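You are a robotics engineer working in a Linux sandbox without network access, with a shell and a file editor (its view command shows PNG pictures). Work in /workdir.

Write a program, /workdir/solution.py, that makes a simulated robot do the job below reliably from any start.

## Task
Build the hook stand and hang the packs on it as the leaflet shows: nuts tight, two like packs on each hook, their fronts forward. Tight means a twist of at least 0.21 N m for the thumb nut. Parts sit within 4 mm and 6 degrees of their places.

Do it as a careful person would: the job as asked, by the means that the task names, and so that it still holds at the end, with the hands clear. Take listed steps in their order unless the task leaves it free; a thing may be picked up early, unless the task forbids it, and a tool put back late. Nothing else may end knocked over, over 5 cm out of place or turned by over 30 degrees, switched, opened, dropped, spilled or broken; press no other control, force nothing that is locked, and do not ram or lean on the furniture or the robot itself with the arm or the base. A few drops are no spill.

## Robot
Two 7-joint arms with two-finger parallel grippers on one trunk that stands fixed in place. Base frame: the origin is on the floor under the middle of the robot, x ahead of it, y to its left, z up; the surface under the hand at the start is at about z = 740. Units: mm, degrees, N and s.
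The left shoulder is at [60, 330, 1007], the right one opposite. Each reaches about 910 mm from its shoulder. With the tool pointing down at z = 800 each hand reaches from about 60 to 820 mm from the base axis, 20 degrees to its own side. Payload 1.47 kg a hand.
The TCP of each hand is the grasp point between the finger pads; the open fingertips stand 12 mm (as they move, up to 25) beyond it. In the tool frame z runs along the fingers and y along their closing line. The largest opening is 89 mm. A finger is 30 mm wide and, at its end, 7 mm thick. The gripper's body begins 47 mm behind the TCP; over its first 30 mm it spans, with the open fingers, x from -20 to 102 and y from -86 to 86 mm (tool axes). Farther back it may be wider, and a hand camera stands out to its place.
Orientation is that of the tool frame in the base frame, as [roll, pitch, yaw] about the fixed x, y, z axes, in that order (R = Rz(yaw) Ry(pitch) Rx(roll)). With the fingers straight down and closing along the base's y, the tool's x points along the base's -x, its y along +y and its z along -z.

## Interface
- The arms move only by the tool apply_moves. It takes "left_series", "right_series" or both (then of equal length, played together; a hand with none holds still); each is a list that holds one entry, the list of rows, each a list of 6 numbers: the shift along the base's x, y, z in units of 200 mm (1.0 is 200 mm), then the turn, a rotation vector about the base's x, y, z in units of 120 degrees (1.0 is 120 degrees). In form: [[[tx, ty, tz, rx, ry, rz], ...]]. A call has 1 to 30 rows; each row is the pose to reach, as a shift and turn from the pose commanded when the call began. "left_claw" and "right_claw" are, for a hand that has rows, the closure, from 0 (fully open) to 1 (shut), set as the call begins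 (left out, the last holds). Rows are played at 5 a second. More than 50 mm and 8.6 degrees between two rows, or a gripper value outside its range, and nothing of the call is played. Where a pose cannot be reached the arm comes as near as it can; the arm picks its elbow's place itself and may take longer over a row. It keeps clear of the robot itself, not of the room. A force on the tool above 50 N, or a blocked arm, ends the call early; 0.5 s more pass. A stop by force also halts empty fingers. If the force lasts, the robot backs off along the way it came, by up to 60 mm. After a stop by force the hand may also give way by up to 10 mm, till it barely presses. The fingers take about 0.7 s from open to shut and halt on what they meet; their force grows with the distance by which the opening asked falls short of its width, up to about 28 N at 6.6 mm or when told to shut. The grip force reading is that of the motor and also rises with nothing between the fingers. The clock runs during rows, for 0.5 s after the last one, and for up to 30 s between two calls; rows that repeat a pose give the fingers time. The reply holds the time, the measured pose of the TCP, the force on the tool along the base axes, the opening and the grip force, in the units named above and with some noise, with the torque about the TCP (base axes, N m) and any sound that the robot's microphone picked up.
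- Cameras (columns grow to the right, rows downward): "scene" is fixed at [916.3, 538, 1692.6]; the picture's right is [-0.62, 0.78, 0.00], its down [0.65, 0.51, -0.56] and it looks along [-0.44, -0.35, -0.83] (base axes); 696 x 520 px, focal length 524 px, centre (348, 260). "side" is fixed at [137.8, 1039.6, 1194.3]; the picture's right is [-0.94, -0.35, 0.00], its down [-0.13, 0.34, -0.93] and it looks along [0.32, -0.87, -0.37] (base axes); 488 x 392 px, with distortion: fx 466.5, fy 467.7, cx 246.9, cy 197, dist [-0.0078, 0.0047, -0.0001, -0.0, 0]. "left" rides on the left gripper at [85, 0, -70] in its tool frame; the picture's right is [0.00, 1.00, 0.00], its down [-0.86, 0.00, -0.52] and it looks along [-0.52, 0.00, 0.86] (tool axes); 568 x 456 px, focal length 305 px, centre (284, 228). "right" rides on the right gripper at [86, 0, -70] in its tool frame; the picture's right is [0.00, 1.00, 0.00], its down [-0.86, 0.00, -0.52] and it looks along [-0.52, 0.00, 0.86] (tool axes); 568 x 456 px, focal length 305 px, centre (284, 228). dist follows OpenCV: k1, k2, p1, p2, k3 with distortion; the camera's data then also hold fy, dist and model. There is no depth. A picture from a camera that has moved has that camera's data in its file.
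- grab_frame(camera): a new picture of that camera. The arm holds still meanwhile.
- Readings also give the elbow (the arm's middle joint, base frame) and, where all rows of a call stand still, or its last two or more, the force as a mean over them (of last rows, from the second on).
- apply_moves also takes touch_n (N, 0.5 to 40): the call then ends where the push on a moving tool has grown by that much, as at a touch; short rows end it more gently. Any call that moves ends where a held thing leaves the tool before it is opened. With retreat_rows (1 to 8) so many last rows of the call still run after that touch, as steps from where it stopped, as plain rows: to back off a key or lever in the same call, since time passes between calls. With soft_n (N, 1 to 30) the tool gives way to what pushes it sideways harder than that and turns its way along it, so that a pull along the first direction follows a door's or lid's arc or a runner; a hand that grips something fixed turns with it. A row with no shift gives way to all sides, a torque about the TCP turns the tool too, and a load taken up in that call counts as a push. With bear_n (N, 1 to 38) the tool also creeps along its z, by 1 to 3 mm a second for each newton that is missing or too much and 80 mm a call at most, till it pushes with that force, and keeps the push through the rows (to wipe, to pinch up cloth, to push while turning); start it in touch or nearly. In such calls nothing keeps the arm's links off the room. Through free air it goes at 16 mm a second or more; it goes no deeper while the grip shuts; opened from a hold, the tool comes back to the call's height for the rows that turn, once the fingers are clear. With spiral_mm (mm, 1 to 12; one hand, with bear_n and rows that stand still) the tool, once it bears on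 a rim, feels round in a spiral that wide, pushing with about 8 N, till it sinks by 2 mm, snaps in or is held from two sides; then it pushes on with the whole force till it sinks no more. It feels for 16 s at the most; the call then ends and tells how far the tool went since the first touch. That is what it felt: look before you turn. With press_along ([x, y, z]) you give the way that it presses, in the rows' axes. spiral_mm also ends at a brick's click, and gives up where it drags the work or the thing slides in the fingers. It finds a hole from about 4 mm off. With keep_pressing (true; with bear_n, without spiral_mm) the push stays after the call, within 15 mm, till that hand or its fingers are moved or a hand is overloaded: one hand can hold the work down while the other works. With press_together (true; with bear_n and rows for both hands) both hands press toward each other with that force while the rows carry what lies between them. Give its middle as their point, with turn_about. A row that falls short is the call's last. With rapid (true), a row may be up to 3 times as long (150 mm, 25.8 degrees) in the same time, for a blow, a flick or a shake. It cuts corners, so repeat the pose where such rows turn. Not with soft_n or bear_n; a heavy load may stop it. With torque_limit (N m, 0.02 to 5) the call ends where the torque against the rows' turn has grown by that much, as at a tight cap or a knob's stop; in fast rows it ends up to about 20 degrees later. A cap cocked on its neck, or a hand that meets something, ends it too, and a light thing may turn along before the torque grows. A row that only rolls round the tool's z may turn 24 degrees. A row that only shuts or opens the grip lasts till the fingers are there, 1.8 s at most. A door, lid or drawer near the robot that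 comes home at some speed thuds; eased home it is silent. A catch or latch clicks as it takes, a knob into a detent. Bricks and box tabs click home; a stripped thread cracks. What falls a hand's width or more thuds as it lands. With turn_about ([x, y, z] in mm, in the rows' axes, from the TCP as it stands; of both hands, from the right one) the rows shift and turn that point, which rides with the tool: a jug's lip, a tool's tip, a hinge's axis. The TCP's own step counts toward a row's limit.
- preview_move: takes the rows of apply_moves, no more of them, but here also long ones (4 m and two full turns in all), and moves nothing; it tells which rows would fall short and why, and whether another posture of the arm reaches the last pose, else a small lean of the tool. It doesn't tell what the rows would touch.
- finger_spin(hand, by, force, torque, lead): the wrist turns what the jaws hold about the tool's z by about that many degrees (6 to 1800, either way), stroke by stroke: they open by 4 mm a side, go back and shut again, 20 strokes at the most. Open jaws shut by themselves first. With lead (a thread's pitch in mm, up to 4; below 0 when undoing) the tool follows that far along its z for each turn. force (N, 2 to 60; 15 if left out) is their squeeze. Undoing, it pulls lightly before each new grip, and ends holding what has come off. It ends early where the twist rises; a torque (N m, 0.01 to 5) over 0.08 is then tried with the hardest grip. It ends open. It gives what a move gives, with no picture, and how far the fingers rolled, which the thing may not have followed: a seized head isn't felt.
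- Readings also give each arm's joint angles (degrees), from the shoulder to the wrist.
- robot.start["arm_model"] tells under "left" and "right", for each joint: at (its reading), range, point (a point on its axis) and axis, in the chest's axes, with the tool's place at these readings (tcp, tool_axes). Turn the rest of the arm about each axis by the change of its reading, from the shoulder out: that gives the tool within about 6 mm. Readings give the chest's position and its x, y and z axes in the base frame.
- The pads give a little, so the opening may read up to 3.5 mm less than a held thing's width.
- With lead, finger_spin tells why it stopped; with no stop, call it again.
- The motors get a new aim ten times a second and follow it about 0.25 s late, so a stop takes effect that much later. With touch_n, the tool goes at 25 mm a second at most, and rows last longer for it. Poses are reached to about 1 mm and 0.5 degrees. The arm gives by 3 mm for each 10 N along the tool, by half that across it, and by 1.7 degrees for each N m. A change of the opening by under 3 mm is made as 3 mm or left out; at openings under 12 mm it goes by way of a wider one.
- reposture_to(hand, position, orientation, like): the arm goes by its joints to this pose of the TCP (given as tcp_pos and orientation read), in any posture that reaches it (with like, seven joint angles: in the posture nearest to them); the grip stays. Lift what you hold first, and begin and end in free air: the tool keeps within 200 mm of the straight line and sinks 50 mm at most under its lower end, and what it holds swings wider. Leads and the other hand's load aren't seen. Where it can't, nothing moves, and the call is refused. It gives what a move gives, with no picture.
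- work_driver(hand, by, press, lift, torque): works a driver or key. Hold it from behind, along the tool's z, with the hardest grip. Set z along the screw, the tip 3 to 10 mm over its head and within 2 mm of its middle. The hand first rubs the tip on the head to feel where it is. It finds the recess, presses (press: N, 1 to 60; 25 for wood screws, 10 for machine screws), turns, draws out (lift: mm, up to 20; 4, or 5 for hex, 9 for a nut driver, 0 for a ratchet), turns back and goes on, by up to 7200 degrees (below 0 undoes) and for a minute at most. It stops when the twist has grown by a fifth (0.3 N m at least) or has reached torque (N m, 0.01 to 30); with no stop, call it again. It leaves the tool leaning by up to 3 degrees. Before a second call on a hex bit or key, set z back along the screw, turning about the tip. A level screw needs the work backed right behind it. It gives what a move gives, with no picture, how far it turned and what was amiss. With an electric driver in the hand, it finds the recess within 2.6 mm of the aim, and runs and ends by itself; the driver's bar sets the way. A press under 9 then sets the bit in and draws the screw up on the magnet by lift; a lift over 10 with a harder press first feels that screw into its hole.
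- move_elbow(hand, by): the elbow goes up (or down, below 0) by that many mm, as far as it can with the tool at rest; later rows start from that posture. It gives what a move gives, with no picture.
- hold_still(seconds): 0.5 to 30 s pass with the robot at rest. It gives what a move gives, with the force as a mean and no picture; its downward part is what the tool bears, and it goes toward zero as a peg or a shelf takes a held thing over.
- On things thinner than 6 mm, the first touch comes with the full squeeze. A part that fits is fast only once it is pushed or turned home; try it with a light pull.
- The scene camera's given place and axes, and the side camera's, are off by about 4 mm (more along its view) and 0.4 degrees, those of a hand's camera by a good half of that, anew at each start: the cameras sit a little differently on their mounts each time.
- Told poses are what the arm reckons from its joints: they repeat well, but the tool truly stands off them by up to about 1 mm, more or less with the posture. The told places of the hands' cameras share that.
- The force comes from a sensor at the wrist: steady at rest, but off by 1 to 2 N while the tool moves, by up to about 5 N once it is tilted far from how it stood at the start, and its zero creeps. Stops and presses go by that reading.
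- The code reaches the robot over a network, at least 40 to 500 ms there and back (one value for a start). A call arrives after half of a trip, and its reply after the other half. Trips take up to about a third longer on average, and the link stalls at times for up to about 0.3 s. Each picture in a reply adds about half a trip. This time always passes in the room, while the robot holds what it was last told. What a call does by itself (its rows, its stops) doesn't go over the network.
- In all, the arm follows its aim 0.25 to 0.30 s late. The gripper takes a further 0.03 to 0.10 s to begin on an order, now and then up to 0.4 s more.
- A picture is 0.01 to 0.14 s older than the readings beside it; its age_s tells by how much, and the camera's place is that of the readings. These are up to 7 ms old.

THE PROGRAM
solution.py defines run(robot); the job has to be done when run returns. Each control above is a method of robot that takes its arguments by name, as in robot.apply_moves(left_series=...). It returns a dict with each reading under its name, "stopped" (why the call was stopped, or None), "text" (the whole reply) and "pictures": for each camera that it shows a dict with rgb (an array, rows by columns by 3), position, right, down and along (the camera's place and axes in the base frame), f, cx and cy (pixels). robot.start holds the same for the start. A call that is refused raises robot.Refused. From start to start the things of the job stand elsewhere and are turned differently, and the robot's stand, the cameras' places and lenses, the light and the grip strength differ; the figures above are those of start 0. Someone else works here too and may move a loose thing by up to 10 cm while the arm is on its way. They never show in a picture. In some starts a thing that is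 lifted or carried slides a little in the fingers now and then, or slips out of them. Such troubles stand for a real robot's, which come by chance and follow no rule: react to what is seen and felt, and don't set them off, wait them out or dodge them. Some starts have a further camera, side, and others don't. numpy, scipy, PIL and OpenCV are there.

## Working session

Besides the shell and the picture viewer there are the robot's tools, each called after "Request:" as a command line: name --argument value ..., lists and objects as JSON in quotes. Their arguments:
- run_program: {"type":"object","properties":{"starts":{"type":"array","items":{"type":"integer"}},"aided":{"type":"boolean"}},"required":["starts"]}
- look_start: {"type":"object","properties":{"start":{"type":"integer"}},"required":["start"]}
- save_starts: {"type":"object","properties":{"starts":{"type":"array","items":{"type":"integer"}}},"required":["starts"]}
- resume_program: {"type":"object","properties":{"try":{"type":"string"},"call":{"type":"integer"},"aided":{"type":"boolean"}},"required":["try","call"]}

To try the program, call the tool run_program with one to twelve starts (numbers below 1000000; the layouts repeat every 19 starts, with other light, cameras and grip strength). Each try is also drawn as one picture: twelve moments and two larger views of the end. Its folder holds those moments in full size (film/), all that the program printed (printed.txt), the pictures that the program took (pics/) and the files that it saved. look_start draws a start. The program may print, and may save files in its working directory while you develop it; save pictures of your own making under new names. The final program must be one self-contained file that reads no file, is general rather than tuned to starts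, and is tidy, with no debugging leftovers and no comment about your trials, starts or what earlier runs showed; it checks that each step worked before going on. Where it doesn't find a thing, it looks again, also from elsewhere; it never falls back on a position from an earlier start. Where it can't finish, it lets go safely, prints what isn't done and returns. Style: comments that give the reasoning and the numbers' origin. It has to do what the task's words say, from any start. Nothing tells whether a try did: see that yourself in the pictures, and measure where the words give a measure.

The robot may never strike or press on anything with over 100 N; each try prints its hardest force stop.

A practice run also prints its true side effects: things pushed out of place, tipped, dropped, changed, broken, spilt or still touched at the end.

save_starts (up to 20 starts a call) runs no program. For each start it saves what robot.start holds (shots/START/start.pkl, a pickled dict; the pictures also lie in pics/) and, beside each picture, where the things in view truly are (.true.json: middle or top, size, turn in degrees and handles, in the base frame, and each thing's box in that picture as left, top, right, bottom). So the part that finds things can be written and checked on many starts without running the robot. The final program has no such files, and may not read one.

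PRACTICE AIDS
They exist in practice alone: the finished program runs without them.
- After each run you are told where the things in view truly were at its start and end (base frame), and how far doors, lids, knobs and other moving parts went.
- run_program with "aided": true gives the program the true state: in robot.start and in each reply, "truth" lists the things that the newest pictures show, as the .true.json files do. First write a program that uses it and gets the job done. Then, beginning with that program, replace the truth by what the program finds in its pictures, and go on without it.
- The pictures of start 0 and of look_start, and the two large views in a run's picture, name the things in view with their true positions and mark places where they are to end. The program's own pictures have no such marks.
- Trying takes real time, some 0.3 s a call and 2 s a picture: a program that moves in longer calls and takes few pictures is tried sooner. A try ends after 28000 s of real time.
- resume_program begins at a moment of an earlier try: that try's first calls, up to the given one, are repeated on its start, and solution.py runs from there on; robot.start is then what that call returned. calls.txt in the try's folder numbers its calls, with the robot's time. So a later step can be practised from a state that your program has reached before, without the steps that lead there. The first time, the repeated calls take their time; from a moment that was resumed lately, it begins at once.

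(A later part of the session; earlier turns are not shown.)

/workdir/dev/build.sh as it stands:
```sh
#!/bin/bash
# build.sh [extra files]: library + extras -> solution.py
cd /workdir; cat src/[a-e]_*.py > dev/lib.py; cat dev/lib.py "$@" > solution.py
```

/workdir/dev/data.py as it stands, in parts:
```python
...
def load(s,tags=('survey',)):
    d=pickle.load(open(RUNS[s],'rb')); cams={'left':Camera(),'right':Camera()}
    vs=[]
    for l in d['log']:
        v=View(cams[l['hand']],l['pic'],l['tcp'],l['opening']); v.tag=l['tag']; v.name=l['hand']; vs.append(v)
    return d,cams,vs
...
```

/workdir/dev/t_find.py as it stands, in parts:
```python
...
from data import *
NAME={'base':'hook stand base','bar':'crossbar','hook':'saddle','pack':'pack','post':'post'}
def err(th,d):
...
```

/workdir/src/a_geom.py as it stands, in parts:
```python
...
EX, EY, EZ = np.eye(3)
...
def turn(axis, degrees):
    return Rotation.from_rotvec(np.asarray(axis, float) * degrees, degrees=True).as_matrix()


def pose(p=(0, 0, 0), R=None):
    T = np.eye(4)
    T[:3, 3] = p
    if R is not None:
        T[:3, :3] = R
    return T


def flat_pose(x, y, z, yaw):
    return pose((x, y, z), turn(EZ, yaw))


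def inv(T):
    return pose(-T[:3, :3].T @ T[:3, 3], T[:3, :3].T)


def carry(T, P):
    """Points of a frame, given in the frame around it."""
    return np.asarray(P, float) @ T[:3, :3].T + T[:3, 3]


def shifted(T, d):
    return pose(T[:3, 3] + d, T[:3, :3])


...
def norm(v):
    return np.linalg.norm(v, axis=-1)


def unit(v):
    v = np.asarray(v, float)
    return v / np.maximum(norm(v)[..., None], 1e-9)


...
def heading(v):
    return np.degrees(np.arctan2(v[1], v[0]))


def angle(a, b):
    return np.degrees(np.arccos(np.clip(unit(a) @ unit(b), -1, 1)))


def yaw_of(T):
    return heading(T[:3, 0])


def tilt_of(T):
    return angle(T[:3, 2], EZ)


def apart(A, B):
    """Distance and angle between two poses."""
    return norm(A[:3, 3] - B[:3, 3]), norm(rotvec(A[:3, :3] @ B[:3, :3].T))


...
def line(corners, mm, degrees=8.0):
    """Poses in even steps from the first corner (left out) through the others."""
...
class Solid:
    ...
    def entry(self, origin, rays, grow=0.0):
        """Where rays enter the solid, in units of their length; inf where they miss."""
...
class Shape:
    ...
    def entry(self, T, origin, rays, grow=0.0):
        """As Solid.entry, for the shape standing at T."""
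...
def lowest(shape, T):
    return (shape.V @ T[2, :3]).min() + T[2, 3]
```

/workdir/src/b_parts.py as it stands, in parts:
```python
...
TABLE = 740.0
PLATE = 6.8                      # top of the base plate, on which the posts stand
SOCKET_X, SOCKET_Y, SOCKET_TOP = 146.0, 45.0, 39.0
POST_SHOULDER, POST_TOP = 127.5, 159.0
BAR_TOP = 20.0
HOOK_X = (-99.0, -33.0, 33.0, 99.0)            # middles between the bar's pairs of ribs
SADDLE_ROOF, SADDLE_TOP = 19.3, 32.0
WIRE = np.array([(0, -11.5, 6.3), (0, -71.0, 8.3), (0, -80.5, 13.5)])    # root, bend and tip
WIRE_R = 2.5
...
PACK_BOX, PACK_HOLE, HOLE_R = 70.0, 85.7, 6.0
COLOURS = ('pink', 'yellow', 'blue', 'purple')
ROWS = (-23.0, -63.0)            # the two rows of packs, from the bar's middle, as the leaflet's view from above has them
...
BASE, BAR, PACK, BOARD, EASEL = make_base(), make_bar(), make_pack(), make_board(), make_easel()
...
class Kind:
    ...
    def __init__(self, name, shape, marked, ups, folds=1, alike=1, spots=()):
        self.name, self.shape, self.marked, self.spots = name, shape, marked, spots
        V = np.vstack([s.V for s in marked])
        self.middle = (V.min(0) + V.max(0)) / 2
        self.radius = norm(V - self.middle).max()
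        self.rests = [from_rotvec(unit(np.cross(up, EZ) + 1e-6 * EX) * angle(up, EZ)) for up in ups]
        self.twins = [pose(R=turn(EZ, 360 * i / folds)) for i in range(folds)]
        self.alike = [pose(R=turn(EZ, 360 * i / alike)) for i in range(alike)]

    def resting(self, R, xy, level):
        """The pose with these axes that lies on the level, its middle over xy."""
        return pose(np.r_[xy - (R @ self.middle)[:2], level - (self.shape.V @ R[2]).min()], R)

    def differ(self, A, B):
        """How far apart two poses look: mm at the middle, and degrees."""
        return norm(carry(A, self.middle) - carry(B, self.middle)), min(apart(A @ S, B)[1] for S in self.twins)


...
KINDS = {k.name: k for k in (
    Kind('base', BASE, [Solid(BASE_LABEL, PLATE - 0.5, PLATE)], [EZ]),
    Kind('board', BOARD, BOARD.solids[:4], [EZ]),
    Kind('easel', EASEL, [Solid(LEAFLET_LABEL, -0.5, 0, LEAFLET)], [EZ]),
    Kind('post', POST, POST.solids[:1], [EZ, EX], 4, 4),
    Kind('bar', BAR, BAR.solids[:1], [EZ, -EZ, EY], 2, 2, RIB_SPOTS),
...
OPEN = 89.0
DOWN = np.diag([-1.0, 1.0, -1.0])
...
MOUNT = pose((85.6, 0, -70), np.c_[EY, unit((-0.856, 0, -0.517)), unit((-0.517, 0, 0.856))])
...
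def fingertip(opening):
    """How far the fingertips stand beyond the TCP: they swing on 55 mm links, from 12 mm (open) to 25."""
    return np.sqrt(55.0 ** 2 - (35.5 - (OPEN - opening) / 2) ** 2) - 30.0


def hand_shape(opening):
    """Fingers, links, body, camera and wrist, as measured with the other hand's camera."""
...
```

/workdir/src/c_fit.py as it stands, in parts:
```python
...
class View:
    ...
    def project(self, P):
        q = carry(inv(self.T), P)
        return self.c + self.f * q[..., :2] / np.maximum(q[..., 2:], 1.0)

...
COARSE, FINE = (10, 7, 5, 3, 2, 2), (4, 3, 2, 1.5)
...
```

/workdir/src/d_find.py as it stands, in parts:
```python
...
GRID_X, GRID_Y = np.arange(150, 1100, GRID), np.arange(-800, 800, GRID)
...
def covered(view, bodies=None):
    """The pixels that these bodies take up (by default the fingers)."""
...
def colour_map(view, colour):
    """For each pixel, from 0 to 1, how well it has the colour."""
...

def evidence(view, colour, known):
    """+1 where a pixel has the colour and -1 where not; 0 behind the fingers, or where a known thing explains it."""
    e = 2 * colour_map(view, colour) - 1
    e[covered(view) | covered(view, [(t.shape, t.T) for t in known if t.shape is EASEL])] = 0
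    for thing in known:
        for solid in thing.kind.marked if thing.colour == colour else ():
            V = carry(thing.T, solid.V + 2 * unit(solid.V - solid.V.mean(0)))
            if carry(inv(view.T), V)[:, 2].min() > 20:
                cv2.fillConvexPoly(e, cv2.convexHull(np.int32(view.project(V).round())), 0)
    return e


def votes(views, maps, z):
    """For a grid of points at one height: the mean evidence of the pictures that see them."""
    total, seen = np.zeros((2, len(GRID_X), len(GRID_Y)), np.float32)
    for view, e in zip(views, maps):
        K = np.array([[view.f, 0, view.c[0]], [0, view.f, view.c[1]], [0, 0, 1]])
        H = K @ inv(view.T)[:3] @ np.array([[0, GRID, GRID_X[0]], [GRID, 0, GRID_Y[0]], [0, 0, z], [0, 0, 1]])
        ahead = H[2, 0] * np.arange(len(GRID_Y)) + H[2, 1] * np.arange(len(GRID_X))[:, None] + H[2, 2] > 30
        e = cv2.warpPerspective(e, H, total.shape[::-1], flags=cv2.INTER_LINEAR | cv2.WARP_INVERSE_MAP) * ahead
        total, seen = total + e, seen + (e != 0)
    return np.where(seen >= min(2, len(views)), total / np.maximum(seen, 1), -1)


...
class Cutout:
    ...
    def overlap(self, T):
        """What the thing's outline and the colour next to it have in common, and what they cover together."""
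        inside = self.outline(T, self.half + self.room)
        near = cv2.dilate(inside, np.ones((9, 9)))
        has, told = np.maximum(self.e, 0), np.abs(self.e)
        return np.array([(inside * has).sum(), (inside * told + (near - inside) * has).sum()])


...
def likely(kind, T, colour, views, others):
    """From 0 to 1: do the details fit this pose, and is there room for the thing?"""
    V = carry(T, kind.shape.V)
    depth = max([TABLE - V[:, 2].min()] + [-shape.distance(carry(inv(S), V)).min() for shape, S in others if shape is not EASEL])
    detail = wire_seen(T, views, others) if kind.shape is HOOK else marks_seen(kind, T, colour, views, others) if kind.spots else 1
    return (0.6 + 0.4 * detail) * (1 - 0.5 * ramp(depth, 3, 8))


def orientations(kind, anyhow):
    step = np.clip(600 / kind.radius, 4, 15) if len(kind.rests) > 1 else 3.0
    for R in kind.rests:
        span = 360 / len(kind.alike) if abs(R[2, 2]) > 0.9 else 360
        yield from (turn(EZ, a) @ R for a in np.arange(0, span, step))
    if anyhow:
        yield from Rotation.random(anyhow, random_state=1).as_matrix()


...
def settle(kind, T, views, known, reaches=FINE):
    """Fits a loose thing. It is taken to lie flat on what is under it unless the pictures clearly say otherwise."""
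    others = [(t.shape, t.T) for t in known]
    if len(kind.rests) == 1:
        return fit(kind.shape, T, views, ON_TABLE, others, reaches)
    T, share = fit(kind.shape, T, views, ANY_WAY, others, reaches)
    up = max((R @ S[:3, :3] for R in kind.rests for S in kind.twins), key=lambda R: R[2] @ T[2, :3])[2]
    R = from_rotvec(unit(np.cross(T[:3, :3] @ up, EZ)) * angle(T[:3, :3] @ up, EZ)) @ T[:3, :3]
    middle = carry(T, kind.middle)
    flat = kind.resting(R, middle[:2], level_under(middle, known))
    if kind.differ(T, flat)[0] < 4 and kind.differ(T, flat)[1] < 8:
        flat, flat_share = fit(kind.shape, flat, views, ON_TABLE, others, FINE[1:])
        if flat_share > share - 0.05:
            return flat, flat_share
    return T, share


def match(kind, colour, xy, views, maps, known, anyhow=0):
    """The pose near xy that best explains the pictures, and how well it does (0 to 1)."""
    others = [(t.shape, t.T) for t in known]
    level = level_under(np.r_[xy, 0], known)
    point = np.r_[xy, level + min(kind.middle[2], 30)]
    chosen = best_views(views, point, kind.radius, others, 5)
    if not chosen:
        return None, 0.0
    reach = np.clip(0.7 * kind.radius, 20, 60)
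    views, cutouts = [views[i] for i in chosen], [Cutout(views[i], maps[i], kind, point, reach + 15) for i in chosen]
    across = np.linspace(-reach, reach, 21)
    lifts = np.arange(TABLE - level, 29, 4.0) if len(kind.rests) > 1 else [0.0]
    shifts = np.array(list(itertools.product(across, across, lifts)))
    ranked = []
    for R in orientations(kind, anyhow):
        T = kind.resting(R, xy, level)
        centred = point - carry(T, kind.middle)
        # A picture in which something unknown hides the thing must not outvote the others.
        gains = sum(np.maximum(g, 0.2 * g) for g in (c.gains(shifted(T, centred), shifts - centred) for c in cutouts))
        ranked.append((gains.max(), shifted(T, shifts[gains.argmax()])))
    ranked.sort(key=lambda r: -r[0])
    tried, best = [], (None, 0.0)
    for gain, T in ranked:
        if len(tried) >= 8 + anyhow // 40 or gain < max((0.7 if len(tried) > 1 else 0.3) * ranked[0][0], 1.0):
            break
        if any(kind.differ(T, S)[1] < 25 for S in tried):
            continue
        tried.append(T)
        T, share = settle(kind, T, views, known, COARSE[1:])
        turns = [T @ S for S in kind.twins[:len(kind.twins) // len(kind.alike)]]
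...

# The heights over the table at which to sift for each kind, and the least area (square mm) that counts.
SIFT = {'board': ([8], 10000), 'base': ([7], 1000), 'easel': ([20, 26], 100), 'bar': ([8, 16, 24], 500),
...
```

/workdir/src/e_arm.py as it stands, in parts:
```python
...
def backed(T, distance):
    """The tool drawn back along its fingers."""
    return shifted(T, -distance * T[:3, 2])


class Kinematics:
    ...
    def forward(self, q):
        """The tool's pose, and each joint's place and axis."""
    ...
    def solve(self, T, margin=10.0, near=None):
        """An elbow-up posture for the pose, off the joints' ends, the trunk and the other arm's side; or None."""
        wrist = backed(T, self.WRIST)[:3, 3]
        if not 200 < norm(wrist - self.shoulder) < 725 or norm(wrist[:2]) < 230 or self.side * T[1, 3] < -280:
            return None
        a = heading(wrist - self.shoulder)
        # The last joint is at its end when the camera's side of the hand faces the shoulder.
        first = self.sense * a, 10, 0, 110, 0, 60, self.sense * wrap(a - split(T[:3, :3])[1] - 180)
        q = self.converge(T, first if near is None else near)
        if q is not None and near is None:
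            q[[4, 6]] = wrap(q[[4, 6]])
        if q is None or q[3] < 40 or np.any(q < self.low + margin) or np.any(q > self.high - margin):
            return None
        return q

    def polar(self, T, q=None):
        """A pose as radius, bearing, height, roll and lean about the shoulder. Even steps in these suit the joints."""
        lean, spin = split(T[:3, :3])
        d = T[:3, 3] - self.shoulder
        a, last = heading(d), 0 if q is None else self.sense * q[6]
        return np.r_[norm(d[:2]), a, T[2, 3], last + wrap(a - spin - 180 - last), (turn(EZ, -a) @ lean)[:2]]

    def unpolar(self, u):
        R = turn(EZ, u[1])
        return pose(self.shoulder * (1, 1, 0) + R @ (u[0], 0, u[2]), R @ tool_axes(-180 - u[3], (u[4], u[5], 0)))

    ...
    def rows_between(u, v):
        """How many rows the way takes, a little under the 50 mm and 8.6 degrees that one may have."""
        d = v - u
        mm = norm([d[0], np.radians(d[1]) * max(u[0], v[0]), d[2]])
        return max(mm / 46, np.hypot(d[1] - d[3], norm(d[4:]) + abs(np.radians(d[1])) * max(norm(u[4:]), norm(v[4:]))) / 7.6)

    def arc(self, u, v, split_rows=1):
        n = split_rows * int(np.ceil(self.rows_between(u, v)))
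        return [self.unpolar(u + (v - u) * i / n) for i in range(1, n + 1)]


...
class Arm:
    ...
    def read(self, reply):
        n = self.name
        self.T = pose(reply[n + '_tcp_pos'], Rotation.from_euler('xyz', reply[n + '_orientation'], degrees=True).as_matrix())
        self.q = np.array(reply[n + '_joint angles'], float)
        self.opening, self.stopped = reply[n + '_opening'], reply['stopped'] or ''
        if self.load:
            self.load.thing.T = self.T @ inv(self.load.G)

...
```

```bash
cd /workdir && python3 - <<'E'
p='src/e_arm.py'; s=open(p).read()
s=s.replace("if not 200 < norm(wrist - self.shoulder) < 725 or norm(wrist[:2]) < 230 or self.side * T[1, 3] < -280:",
"if not 190 + margin < norm(wrist - self.shoulder) < 745 - 2 * margin:\n            return None\n        if norm(wrist[:2]) < 210 + 2 * margin or self.side * T[1, 3] < 2 * margin - 300:")
s=s.replace("q is None or q[3] < 40 or","q is None or q[3] < 30 + margin or")
open(p,'w').write(s)
p='src/d_find.py'; s=open(p).read()
old=s[s.index("def evidence("):s.index("def votes(")]
new='''def silhouette(view, solids):
    """The pixels that these (solid, pose) pairs take up, with 2 mm to spare."""
    mask = np.zeros(view.size[::-1], np.uint8)
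    for solid, T in solids:
        V = carry(T, solid.V + 2 * unit(solid.V - solid.V.mean(0)))
        if carry(inv(view.T), V)[:, 2].min() > 20:
            cv2.fillConvexPoly(mask, cv2.convexHull(np.int32(view.project(V).round())), 1)
    return mask > 0


def evidence(view, colour, known):
    """+1 where a pixel has the colour and -1 where not; 0 where a known thing explains it or may be in the way."""
    e = 2 * colour_map(view, colour) - 1
    e[covered(view) | covered(view, [(t.shape, t.T) for t in known if t.shape is EASEL])] = 0
    e[silhouette(view, [(s, t.T) for t in known if t.colour == colour for s in t.kind.marked])] = 0
    e[silhouette(view, [(s, t.T) for t in known if t.kind.loose for s in t.shape.solids]) & (e < 0)] = 0
    return e


'''
s=s.replace(old,new)
s=s.replace("if len(kind.rests) > 1 else 3.0","if kind.loose else 3.0").replace("if len(kind.rests) == 1:","if not kind.loose:").replace("if len(kind.rests) > 1 else [0.0]","if kind.loose else [0.0]")
old=s[s.index("    tried, best = [], (None, 0.0)"):s.index("# The heights over the table")]
new='''    tried = []
    for gain, T in ranked:
        if len(tried) >= 8 + anyhow // 40 or gain < max((0.7 if len(tried) > 1 else 0.3) * ranked[0][0], 1.0):
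            break
        if all(kind.differ(T, S)[1] >= 25 for S in tried):
            tried.append(T)
    best = None, 0.0
    for T in list(seeds) + tried:
        T, share = settle(kind, T, views, known, COARSE[1:])
        turns = [T @ S for S in kind.twins[:len(kind.twins) // len(kind.alike)]]
        detail, T = max(((likely(kind, S, colour, views, others), S) for S in turns), key=lambda d: d[0])
        common, both = sum(c.overlap(T) for c in cutouts)
        quality = share * common / max(both, 1) * detail
        if quality > best[1]:
            best = T, quality
    return best


'''
s=s.replace(old,new).replace("def match(kind, colour, xy, views, maps, known, anyhow=0):","def match(kind, colour, xy, views, maps, known, anyhow=0, seeds=()):")
open(p,'w').write(s)
p='src/b_parts.py'; s=open(p).read()
s=s.replace("        V = np.vstack([s.V for s in marked])\n","        self.loose = len(ups) > 1\n        V = np.vstack([s.V for s in marked])\n")
open(p,'w').write(s)
E
cat > src/f_plan.py <<'E'


# ---------------------------------------------------------------- room to move

ROOMY = 15.0                     # clearance on the way; things are known to about 3 mm, and the arm cuts corners a little
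SNUG = 1.8                       # least clearance at a grip: 1 mm for the arm and 0.8 for the measurement
OVER_ALL = TABLE + 110           # above a standing pack, wherever someone may have put it
FOREARM = 65.0                   # radius of the wrist and the forearm
HOVER = 55.0                     # the hand comes and goes along its fingers for this far


class World:
    """The things on the table, as far as they are known."""

    def __init__(self):
        self.things, self.table = [], None

    def known(self, *without):
        return [t for t in self.things if t not in without]

    def bodies(self, *without):
        return [(t.shape, t.T) for t in self.known(*without)]

    def gap(self, shape, poses, without=(), enough=ROOMY):
        """The least distance of a shape, at any of these poses, from the things."""
        for T, thing in itertools.product(poses, self.known(*without)):
            enough = gap(shape, T, thing.shape, thing.T, enough)
        return enough

    def hand_room(self, opening, poses, without=(), enough=ROOMY):
        hand = hand_shape(opening)[0]
        return self.gap(hand, poses, without, min(enough, min(lowest(hand, T) for T in poses) - TABLE))

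    def arm_room(self, arm, q):
        points = arm.joints.forward(q)[1]
        P = np.linspace(points[4], points[3], 5)
        return min([P[:, 2].min() - TABLE] + [t.shape.distance(carry(inv(t.T), P)).min() for t in self.things]) - FOREARM

    def clearance(self, arm, T, opening):
        """The room round the hand and its load with the tool at T, and the height of their lowest point."""
        bodies, held = [(hand_shape(opening)[0], T)], []
        if arm.load:
            held.append(arm.load.thing)
            bodies.append((arm.load.thing.shape, T @ inv(arm.load.G)))
        low = min(lowest(*body) for body in bodies)
        return min(low - TABLE, *(self.gap(shape, [S], held) for shape, S in bodies)), low

    def route(self, arm, goal, opening):
        """Rows to the goal: up, across at the lowest height that is clear, and down. None if there is no such way."""
        k = arm.joints
        q = k.solve(goal, 4)
        if q is None:
            return None
        a, b = k.polar(arm.aim, arm.q), k.polar(goal, q)
        ends = [(T[:2, 3], *self.clearance(arm, T, opening)) for T in (arm.aim, goal)]

        def clear(T):
            # Near the two ends, little more room can be asked for than there is at them.
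            room, low = self.clearance(arm, T, opening)
            near = [(norm(T[:2, 3] - xy), *rest) for xy, *rest in ends]
            return (room > min(ROOMY, *(r + 0.3 * d for d, r, z in near)) - 1.5
                    and low > min(OVER_ALL, *(z + 1.5 * max(d - 30, 0) for d, r, z in near)) - 3)

        def reached(poses):
            q = arm.q
            for T in poses:
                q = k.solve(T, -1, q)
                if q is None or self.arm_room(arm, q) < -5:
                    return False
            return True

        def easy(u, z):
            return np.r_[450, u[1], max(u[2], z), np.clip(u[3], -120, 120), 0, 0]

        def lifted(u, z):
            v = np.r_[u[:2], max(u[2], z), u[3:]]
            tries = (v + s * (easy(u, z) - v) for s in (0, 0.07, 0.15, 0.3, 0.6))
            return u if z <= u[2] else next((w for w in tries if k.solve(k.unpolar(w), 6) is not None), easy(u, z))

        ways = itertools.chain(([a, lifted(a, z), lifted(b, z), b] for z in np.arange(min(a[2], b[2]), 1160, 30)),
                               ([a, lifted(a, z), easy(a, z), easy(b, z), lifted(b, z), b] for z in (960, 1060, 1160)))
        for way in ways:
            arcs = [arc for arc in (k.arc(u, v, 2) for u, v in zip(way, way[1:])) if arc]
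            poses = sum(arcs, [])
            if all(clear(T) for first in (2, 0, 1, 3) for T in poses[first::4]) and reached(poses[1::2]):
                # A repeated row at each corner keeps the lagging arm from cutting it.
                return line([arm.aim, *sum((arc[1::2] + arc[-1:] for arc in arcs), [])[:-2], goal], 49, 8.4)
        return None

    def lookout(self, arm, thing, distances, earlier, then=None):
        """A pose from which the camera sees the thing well, and from another side than in the earlier views."""
        k, point = arm.joints, thing.middle
        P = carry(thing.T, thing.shape.hull[::len(thing.shape.hull) // 24])
        held = [arm.load.thing] if arm.load else []
        others = [(t.shape, t.T) for t in self.known(thing, *held) if t.shape not in (BASE, BOARD)]
        here, next_stop = k.polar(arm.aim, arm.q), None if then is None else k.polar(then)
        options = []
        for spin, (back, oblique) in itertools.product(range(0, 360, 20), ((0, 0), (15, 1.0), (-20, 0.7))):
            R = turn(EZ, spin) @ turn(EY, back) @ DOWN
            along = R @ MOUNT[:3, 2]
            # Costs are in seconds of travel. Two views tell the depth well when they are 40 degrees apart.
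            alike = sum(0.4 * max(40 - angle(along, point - v.origin), 0) for v in earlier)
            for i, distance in enumerate(distances):
                T = pose(point - distance * along - R @ MOUNT[:3, 3], R)
                u = k.polar(T)
                travel = k.rows_between(here, u) + (0 if then is None else 0.6 * k.rows_between(u, next_stop))
                options.append((0.2 * travel + oblique + alike + 2.5 * i, T))
        best = np.inf, None
        for cost, T in sorted(options, key=lambda o: o[0]):
            if cost >= best[0]:
                break
            q = k.solve(T, 14)
            if q is None or self.arm_room(arm, q) < 5:
                continue
            room, low = self.clearance(arm, T, arm.opening if held else OPEN)
            if room >= ROOMY and low > OVER_ALL - 5:
                origin = carry(T, MOUNT[:3, 3])
                hidden = np.any([shape.entry(S, origin, P - origin) < 0.97 for shape, S in others], 0)
                best = min(best, (cost + 12 * np.mean(hidden), T), key=lambda o: o[0])
        return best[1]

    def spots(self, thing, near, shun=()):
        """Free places on the table, well spread, those on the way between the near points first."""
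        P = np.array(list(itertools.product(GRID_X[::10], GRID_Y[::10], [TABLE + 5])))
        P = P[self.table.distance(P) < -60]
        free = np.min([t.shape.distance(carry(inv(t.T), P)) for t in self.known(thing)], 0)
        cost = sum(norm(P - p) for p in near) + 6 * np.maximum(130 - free, 0) + np.maximum(P[:, 0] - 600, 0)
        cost[np.any([free < 45] + [norm(P - p) < 170 for p in shun], 0)] = np.inf
        for _ in range(14):
            p = P[cost.argmin()]
            if np.isfinite(cost.min()):
                yield p[:2]
            cost[norm(P - p) < 100] = np.inf


# ---------------------------------------------------------------- where parts go

class Slot:
    """A part's place on its mates.

    way: points of the mate's frame that the part passes on its way in, taken at a height over its foot;
    slack: how far short of the last one it may come to rest; steepest: how far the tool may lean there.
    """

    def __init__(self, name, kind, colour, mates, way, height=0.0, slack=1.8, steepest=60):
        self.name, self.kind, self.colour, self.mates = name, KINDS[kind], colour, mates
        self.way, self.height, self.slack, self.steepest = way, height, slack, steepest
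        self.thing, self.troubles, self.misfits = None, 0, 0

    def poses(self):
        frame = self.mates[0].thing.T
        if len(self.mates) == 2:
            # The bar goes on the two studs, wherever the posts' play has left them.
            a, b = (carry(m.thing.T, POST_TOP * EZ) for m in self.mates)
            frame = flat_pose(*((a + b) / 2 - POST_TOP * EZ), heading(b - a))
        return [flat_pose(*(carry(frame, p) - self.height * EZ), yaw_of(frame)) for p in self.way]


class Spot:
    """A place on the table to put something down, for another grip or out of the way."""

    mates, slack, steepest = [], 5.0, 60

    def __init__(self, T):
        self.T = T

    def poses(self):
        return [shifted(self.T, 30 * EZ), self.T]


def pack_way(row):
    """The middle of the hole follows the wire, and sinks till the hole's rim lies on it."""
    on_wire = np.array([0, row, np.interp(row, WIRE[::-1, 1], WIRE[::-1, 2])])
    return [WIRE[2] + (0, -19, 1.5), WIRE[2] + (0, -4, 1.5), WIRE[2], WIRE[1], on_wire, on_wire - (HOLE_R - WIRE_R) * EZ]


def leaflet_steps(base):
    """The slots in the leaflet's order: base, posts, bar, nuts, hooks, back row, front row."""
    ground = Slot('base', 'base', 'green', [], [])
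    ground.thing, base.slot, base.placed = base, ground, True
    posts = [Slot(f'{side} post', 'post', 'grey', [ground], [(x, SOCKET_Y, SOCKET_TOP + 14), (x, SOCKET_Y, PLATE)])
             for side, x in (('left', -SOCKET_X), ('right', SOCKET_X))]
    bar = Slot('crossbar', 'bar', 'green', posts, [(0, 0, POST_TOP + 14), (0, 0, POST_SHOULDER)])
    # The thread takes the nut 6 mm over the bar; beside the stud it would stop at 11.5.
    nuts = [Slot(post.name.replace('post', 'nut'), 'nut', 'dark', [post], [(0, 0, POST_TOP + 14), (0, 0, POST_SHOULDER + BAR_TOP)],
                 slack=8.5, steepest=4) for post in posts]
    hooks = [Slot(f'hook {i + 1}', 'hook', 'dark', [bar], [(x, 0, BAR_TOP + 36), (x, 0, BAR_TOP)], SADDLE_ROOF)
             for i, x in enumerate(HOOK_X)]
    packs = [Slot(f'{name} {colour} pack', 'pack', colour, [hook], pack_way(row), PACK_HOLE, slack=3.0)
             for name, row in zip(('back', 'front'), ROWS) for colour, hook in zip(COLOURS, hooks)]
    return posts + [bar] + nuts + hooks + packs


# ---------------------------------------------------------------- grips

class Grip:
    """A way to hold a thing: G is the tool's pose in its frame."""

    def __init__(self, G, width, cost=0.0):
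        self.G, self.width, self.cost = G, width, cost


class Grips:
    """All ways to hold one kind of thing.

    Each family is (a point between the pads, the closing line, the width, {reach: cost}); the fingers come from any side
    of the closing line, and their ends reach so far past the point. Short reaches let a leaning hand clear the table.
    """

    def __init__(self, kind, *families):
        self.kind, self.all = kind, []
        for centre, axis, width, reaches in families:
            for a, side, (reach, cost) in itertools.product(np.arange(0, 360, 7.5), (1, -1), reaches.items()):
                y, z = side * axis, turn(axis, a) @ (EY if axis is EZ else -EZ)
                self.all.append(Grip(pose(centre + (reach - fingertip(width)) * z, np.c_[np.cross(y, z), y, z]), width, cost))
        self.along = np.array([g.G[:3, 2] for g in self.all])
        self.corners = np.array([carry(g.G, hand_shape(g.width)[0].V) for g in self.all])
        self.costs = np.array([g.cost for g in self.all])

    def leaning(self, T, steepest=60):
        """For each twin of the pose and each grip, the cost of the hand's lean; inf if it is too steep or in the table."""
        costs = []
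        for S in (T @ S for S in self.kind.alike):
            tilt = np.degrees(np.arccos(np.clip(-self.along @ S[2, :3], -1, 1)))
            free = (self.corners @ S[2, :3]).min(1) + S[2, 3] > TABLE + SNUG
            costs.append(np.where(free & (tilt < steepest + 1), 0.12 * tilt + 0.001 * tilt ** 2, np.inf))
        return np.array(costs)


# Hanging packs are 14 mm apart, so only the fingers' thin last 11 mm may go between them.
GRIPS = {g.kind: g for g in (
    Grips(KINDS['post'], ((0, 0, 110), EX, 16, {12: 0, -3: 4, -7: 6}), ((0, 0, 85), EX, 16, {-3: 4.5, -7: 5})),
    Grips(KINDS['bar'], ((0, 0, 10), EY, 16, {6.5: 0, 2: 2})),
    Grips(KINDS['nut'], ((0, 0, 11.5), EY, 27, {7: 0, 2: 2, -1: 4})),
    Grips(KINDS['hook'], ((0, 0, 21), EY, 22.8, {8.5: 0, 2: 2, -4: 4}), ((0, 0, 18), EX, 19.8, {8: 3, 2: 4, -3: 6})),
    Grips(KINDS['pack'], ((0, -5, 64.5), EX, 51.8, {5.5: 0}), ((0, -8.5, 64.5), EX, 51.8, {5.5: 0.5}),
          ((0, 0, 50), EX, 51.8, {5: 3, -4: 5}), ((0, 0, 45), EY, 21.8, {10: 3, 0: 5})))}


class Leg:
    """One arm takes a thing with one grip and brings it to a goal."""

    def __init__(self, arm, thing, grip, goal, take, give):
        self.arm, self.thing, self.grip, self.goal = arm, thing, grip, goal
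        take_cost, self.before, self.wide, self.hover, self.away = take
        give_cost, self.after, self.release = give
        self.cost = grip.cost + take_cost + give_cost


class Planner:
    """Ways to move one thing. Costs are roughly seconds, with more for leaning, tight or awkward grips."""

    def __init__(self, world, thing, arm_costs, failures):
        self.world, self.thing, self.kind, self.arm_costs, self.failures = world, thing, thing.kind, arm_costs, failures
        self.grips, self.answers = GRIPS[thing.kind], {}

    def postures(self, arm, grip, poses, leaning):
        """(cost, twin) for each of the part's like turns in which the arm reaches the grip at all these poses."""
        found = []
        for S, cost in zip(self.kind.alike, leaning):
            for T in poses if np.isfinite(cost) else ():
                tool = T @ S @ grip.G
                q = arm.joints.solve(tool)
                if q is None or self.world.arm_room(arm, q) < 0:
                    break
                cost += (0.12 * max(abs(q[6]) - 135, 0) + 0.004 * abs(q[6]) + 0.15 * max(60 - q[3], 0)) / len(poses)
                cost += 5 * sum(a is arm and np.all(np.less(apart(F, tool), (60, 20))) for a, F in self.failures)
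            else:
                found += [(cost, S)] if np.isfinite(cost) else []
        return sorted(found, key=lambda f: f[0])

    def room(self, opening, poses):
        return self.world.hand_room(opening, poses, [self.thing], 6.0)

    def take(self, arm, grip, T, leaning):
        """(cost, twin, opening, hover distance, the hand's first steps with the thing) for taking it at T, or None."""
        if gap(hand_shape(grip.width + 4)[0], grip.G, self.kind.shape, np.eye(4), 2) < 1.3:
            return None
        slot = self.thing.slot if T is self.thing.T else None
        for cost, S in self.postures(arm, grip, [T], leaning)[:4]:
            tool = T @ S @ grip.G
            if min(self.room(grip.width, [tool]), self.room(grip.width + 7, [tool])) < SNUG:
                continue
            # A part leaves its slot the way it came. A thing under the hooks is drawn out low.
            exits = ([(HOVER, [P[:3, 3] - T[:3, 3] for P in slot.poses()[-2::-1]])] if slot else
                     [(HOVER, [42 * EZ]), (130, [8 * EZ, 8 * EZ - 130 * tool[:3, 2]])])
            for (hover, away), (spare, tight) in itertools.product(exits, ((16, 0), (10, 1.5), (7, 3))):
                out = line([tool] + [shifted(tool, d) for d in away], 15)
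                if arm.joints.solve(backed(tool, hover), 6) is None or arm.joints.solve(out[-1], 6) is None:
                    continue
                room = min(self.room(grip.width + spare, line([backed(tool, hover + 15), tool], 15)), self.room(grip.width, out))
                end = out[-1] @ inv(grip.G)
                if room >= SNUG and self.world.gap(self.kind.shape, [end], [self.thing], 6) > 4 and (slot or self.lifts(end, hover)):
                    return cost + tight + 0.8 * (6 - room), S, grip.width + spare, hover, away
        return None

    def lifts(self, T, hover):
        """Whether nothing hangs over the thing at T."""
        return self.world.gap(self.kind.shape, [shifted(T, z * EZ) for z in (25, 50, 75, 100)], [self.thing], 6) > 3

    def give(self, arm, grip, goal, leaning):
        """(cost, twin, opening) for bringing the thing to the goal and letting go, or None."""
        poses = goal.poses()
        built = [t for t in self.world.things if t.slot and goal.mates] + [self.thing]
        if self.world.gap(self.kind.shape, poses, built, 25) < (2 if goal.mates else 25):
            return None
        for cost, S in self.postures(arm, grip, [poses[0], poses[-1]], leaning)[:4]:
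            tools = [P @ S @ grip.G for P in poses]
            room = self.room(grip.width, tools[-1:])
            if room < SNUG or arm.joints.solve(backed(tools[-1], HOVER), 6) is None:
                continue
            room = min(room, self.room(grip.width, line(tools[::-1], 15)))
            for spare, tight in ((12, 0), (6.5, 0.5)):
                out = self.room(grip.width + spare, line([backed(tools[-1], HOVER + 15), tools[-1]], 15))
                if min(room, out) >= (SNUG if tight else min(room, 5)) and room >= SNUG:
                    return cost + tight + 0.8 * (6 - min(room, out)), S, grip.width + spare
        return None

    def ask(self, question, arm, i, place, leaning):
        """take or give, worked out once only."""
        key = question.__name__, arm, i, place.tobytes() if question == self.take else place
        if key not in self.answers:
            self.answers[key] = question(arm, self.grips.all[i], place, leaning[:, i])
        return self.answers[key]

    def leg(self, T, goal, patience=400):
        """The cheapest leg from the pose T to the goal, or None."""
        here, there = self.grips.leaning(T), self.grips.leaning(goal.poses()[-1], goal.steepest)
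        least = self.grips.costs + here.min(0) + there.min(0)
        options = [(least[i] + extra, i, arm) for i in np.flatnonzero(np.isfinite(least)) for arm, extra in self.arm_costs.items()]
        best = None
        for cost, i, arm in sorted(options, key=lambda o: o[0])[:patience]:
            if best and cost > best.cost - 0.5:
                break
            # What is asked again and again comes first: the present pose, or the slot.
            if T is self.thing.T and not self.ask(self.take, arm, i, T, here):
                continue
            give = self.ask(self.give, arm, i, goal, there)
            take = give and self.ask(self.take, arm, i, T, here)
            if take:
                leg = Leg(arm, self.thing, self.grips.all[i], goal, take, give)
                leg.cost += self.arm_costs[arm]
                best = leg if best is None or leg.cost < best.cost else best
        return best

    def spots(self, xy, rests):
        """The thing lying at xy in each of these ways, at all headings that differ."""
        for R in rests:
            for yaw in range(0, 360 // len(self.kind.alike) if R[2, 2] > 0.9 else 360, 30):
                T = self.kind.resting(turn(EZ, yaw) @ R, xy, TABLE)
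                if self.world.table.distance(carry(T, self.kind.shape.V)).max() < -25:
                    yield Spot(T)

    def detour(self, slot):
        """A leg to a spot from which the slot can be reached, else to one where the thing lies more upright."""
        T, found = self.thing.T, []
        near = [self.thing.middle, slot.poses()[0][:3, 3]]
        for n, xy in enumerate(self.world.spots(self.thing, near)):
            for spot in self.spots(xy, self.kind.rests[:1]):
                first = self.leg(T, spot, 120)
                second = first and self.leg(spot.T, slot, 120)
                if second:
                    found.append((first.cost + second.cost + n, first))
            if found and n > 0:
                return min(found, key=lambda f: f[0])[1]
        rests = [R for R in self.kind.rests if angle(R[:, 2], EZ) < tilt_of(T) - 30]
        return min(found, key=lambda f: f[0])[1] if found else self.aside(rests)

    def aside(self, rests, shun=()):
        """A leg to a free spot, where the thing lies in the first of these ways that is possible."""
        for R in rests:
            for xy in self.world.spots(self.thing, [self.thing.middle], shun):
                legs = [leg for leg in (self.leg(self.thing.T, spot, 120) for spot in self.spots(xy, [R])) if leg]
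                if legs:
                    return min(legs, key=lambda leg: leg.cost)
        return None

    def lay_down(self, arm):
        """A leg to a free spot for the thing as the arm now holds it."""
        grip = Grip(arm.load.G, arm.load.width)
        for xy in self.world.spots(self.thing, [self.thing.middle]):
            legs = []
            for spot in self.spots(xy, self.kind.rests):
                tilts = np.array([angle((spot.T @ S @ grip.G)[:3, 2], -EZ) for S in self.kind.alike])
                give = self.give(arm, grip, spot, np.where(tilts < 65, 0.12 * tilts + 0.1 * tilt_of(spot.T), np.inf))
                legs += [Leg(arm, self.thing, grip, spot, (0,) * 5, give)] if give else []
            if legs:
                return min(legs, key=lambda leg: leg.cost)
        return None
E
sed -i 's/\[a-e\]/[a-z]/' dev/build.sh; dev/build.sh; time python3 -c "
import sys; sys.path.insert(0,'dev'); import lib; print({k.name:len(g.all) for k,g in lib.GRIPS.items()}, len(lib.hand_shape(89)[0].hull), len(lib.EASEL.hull))"
```

```text
{'post': 480, 'bar': 192, 'nut': 288, 'hook': 576, 'pack': 576} 1492 824
real	0m0.963s
user	0m0.957s
sys	0m0.086s
```

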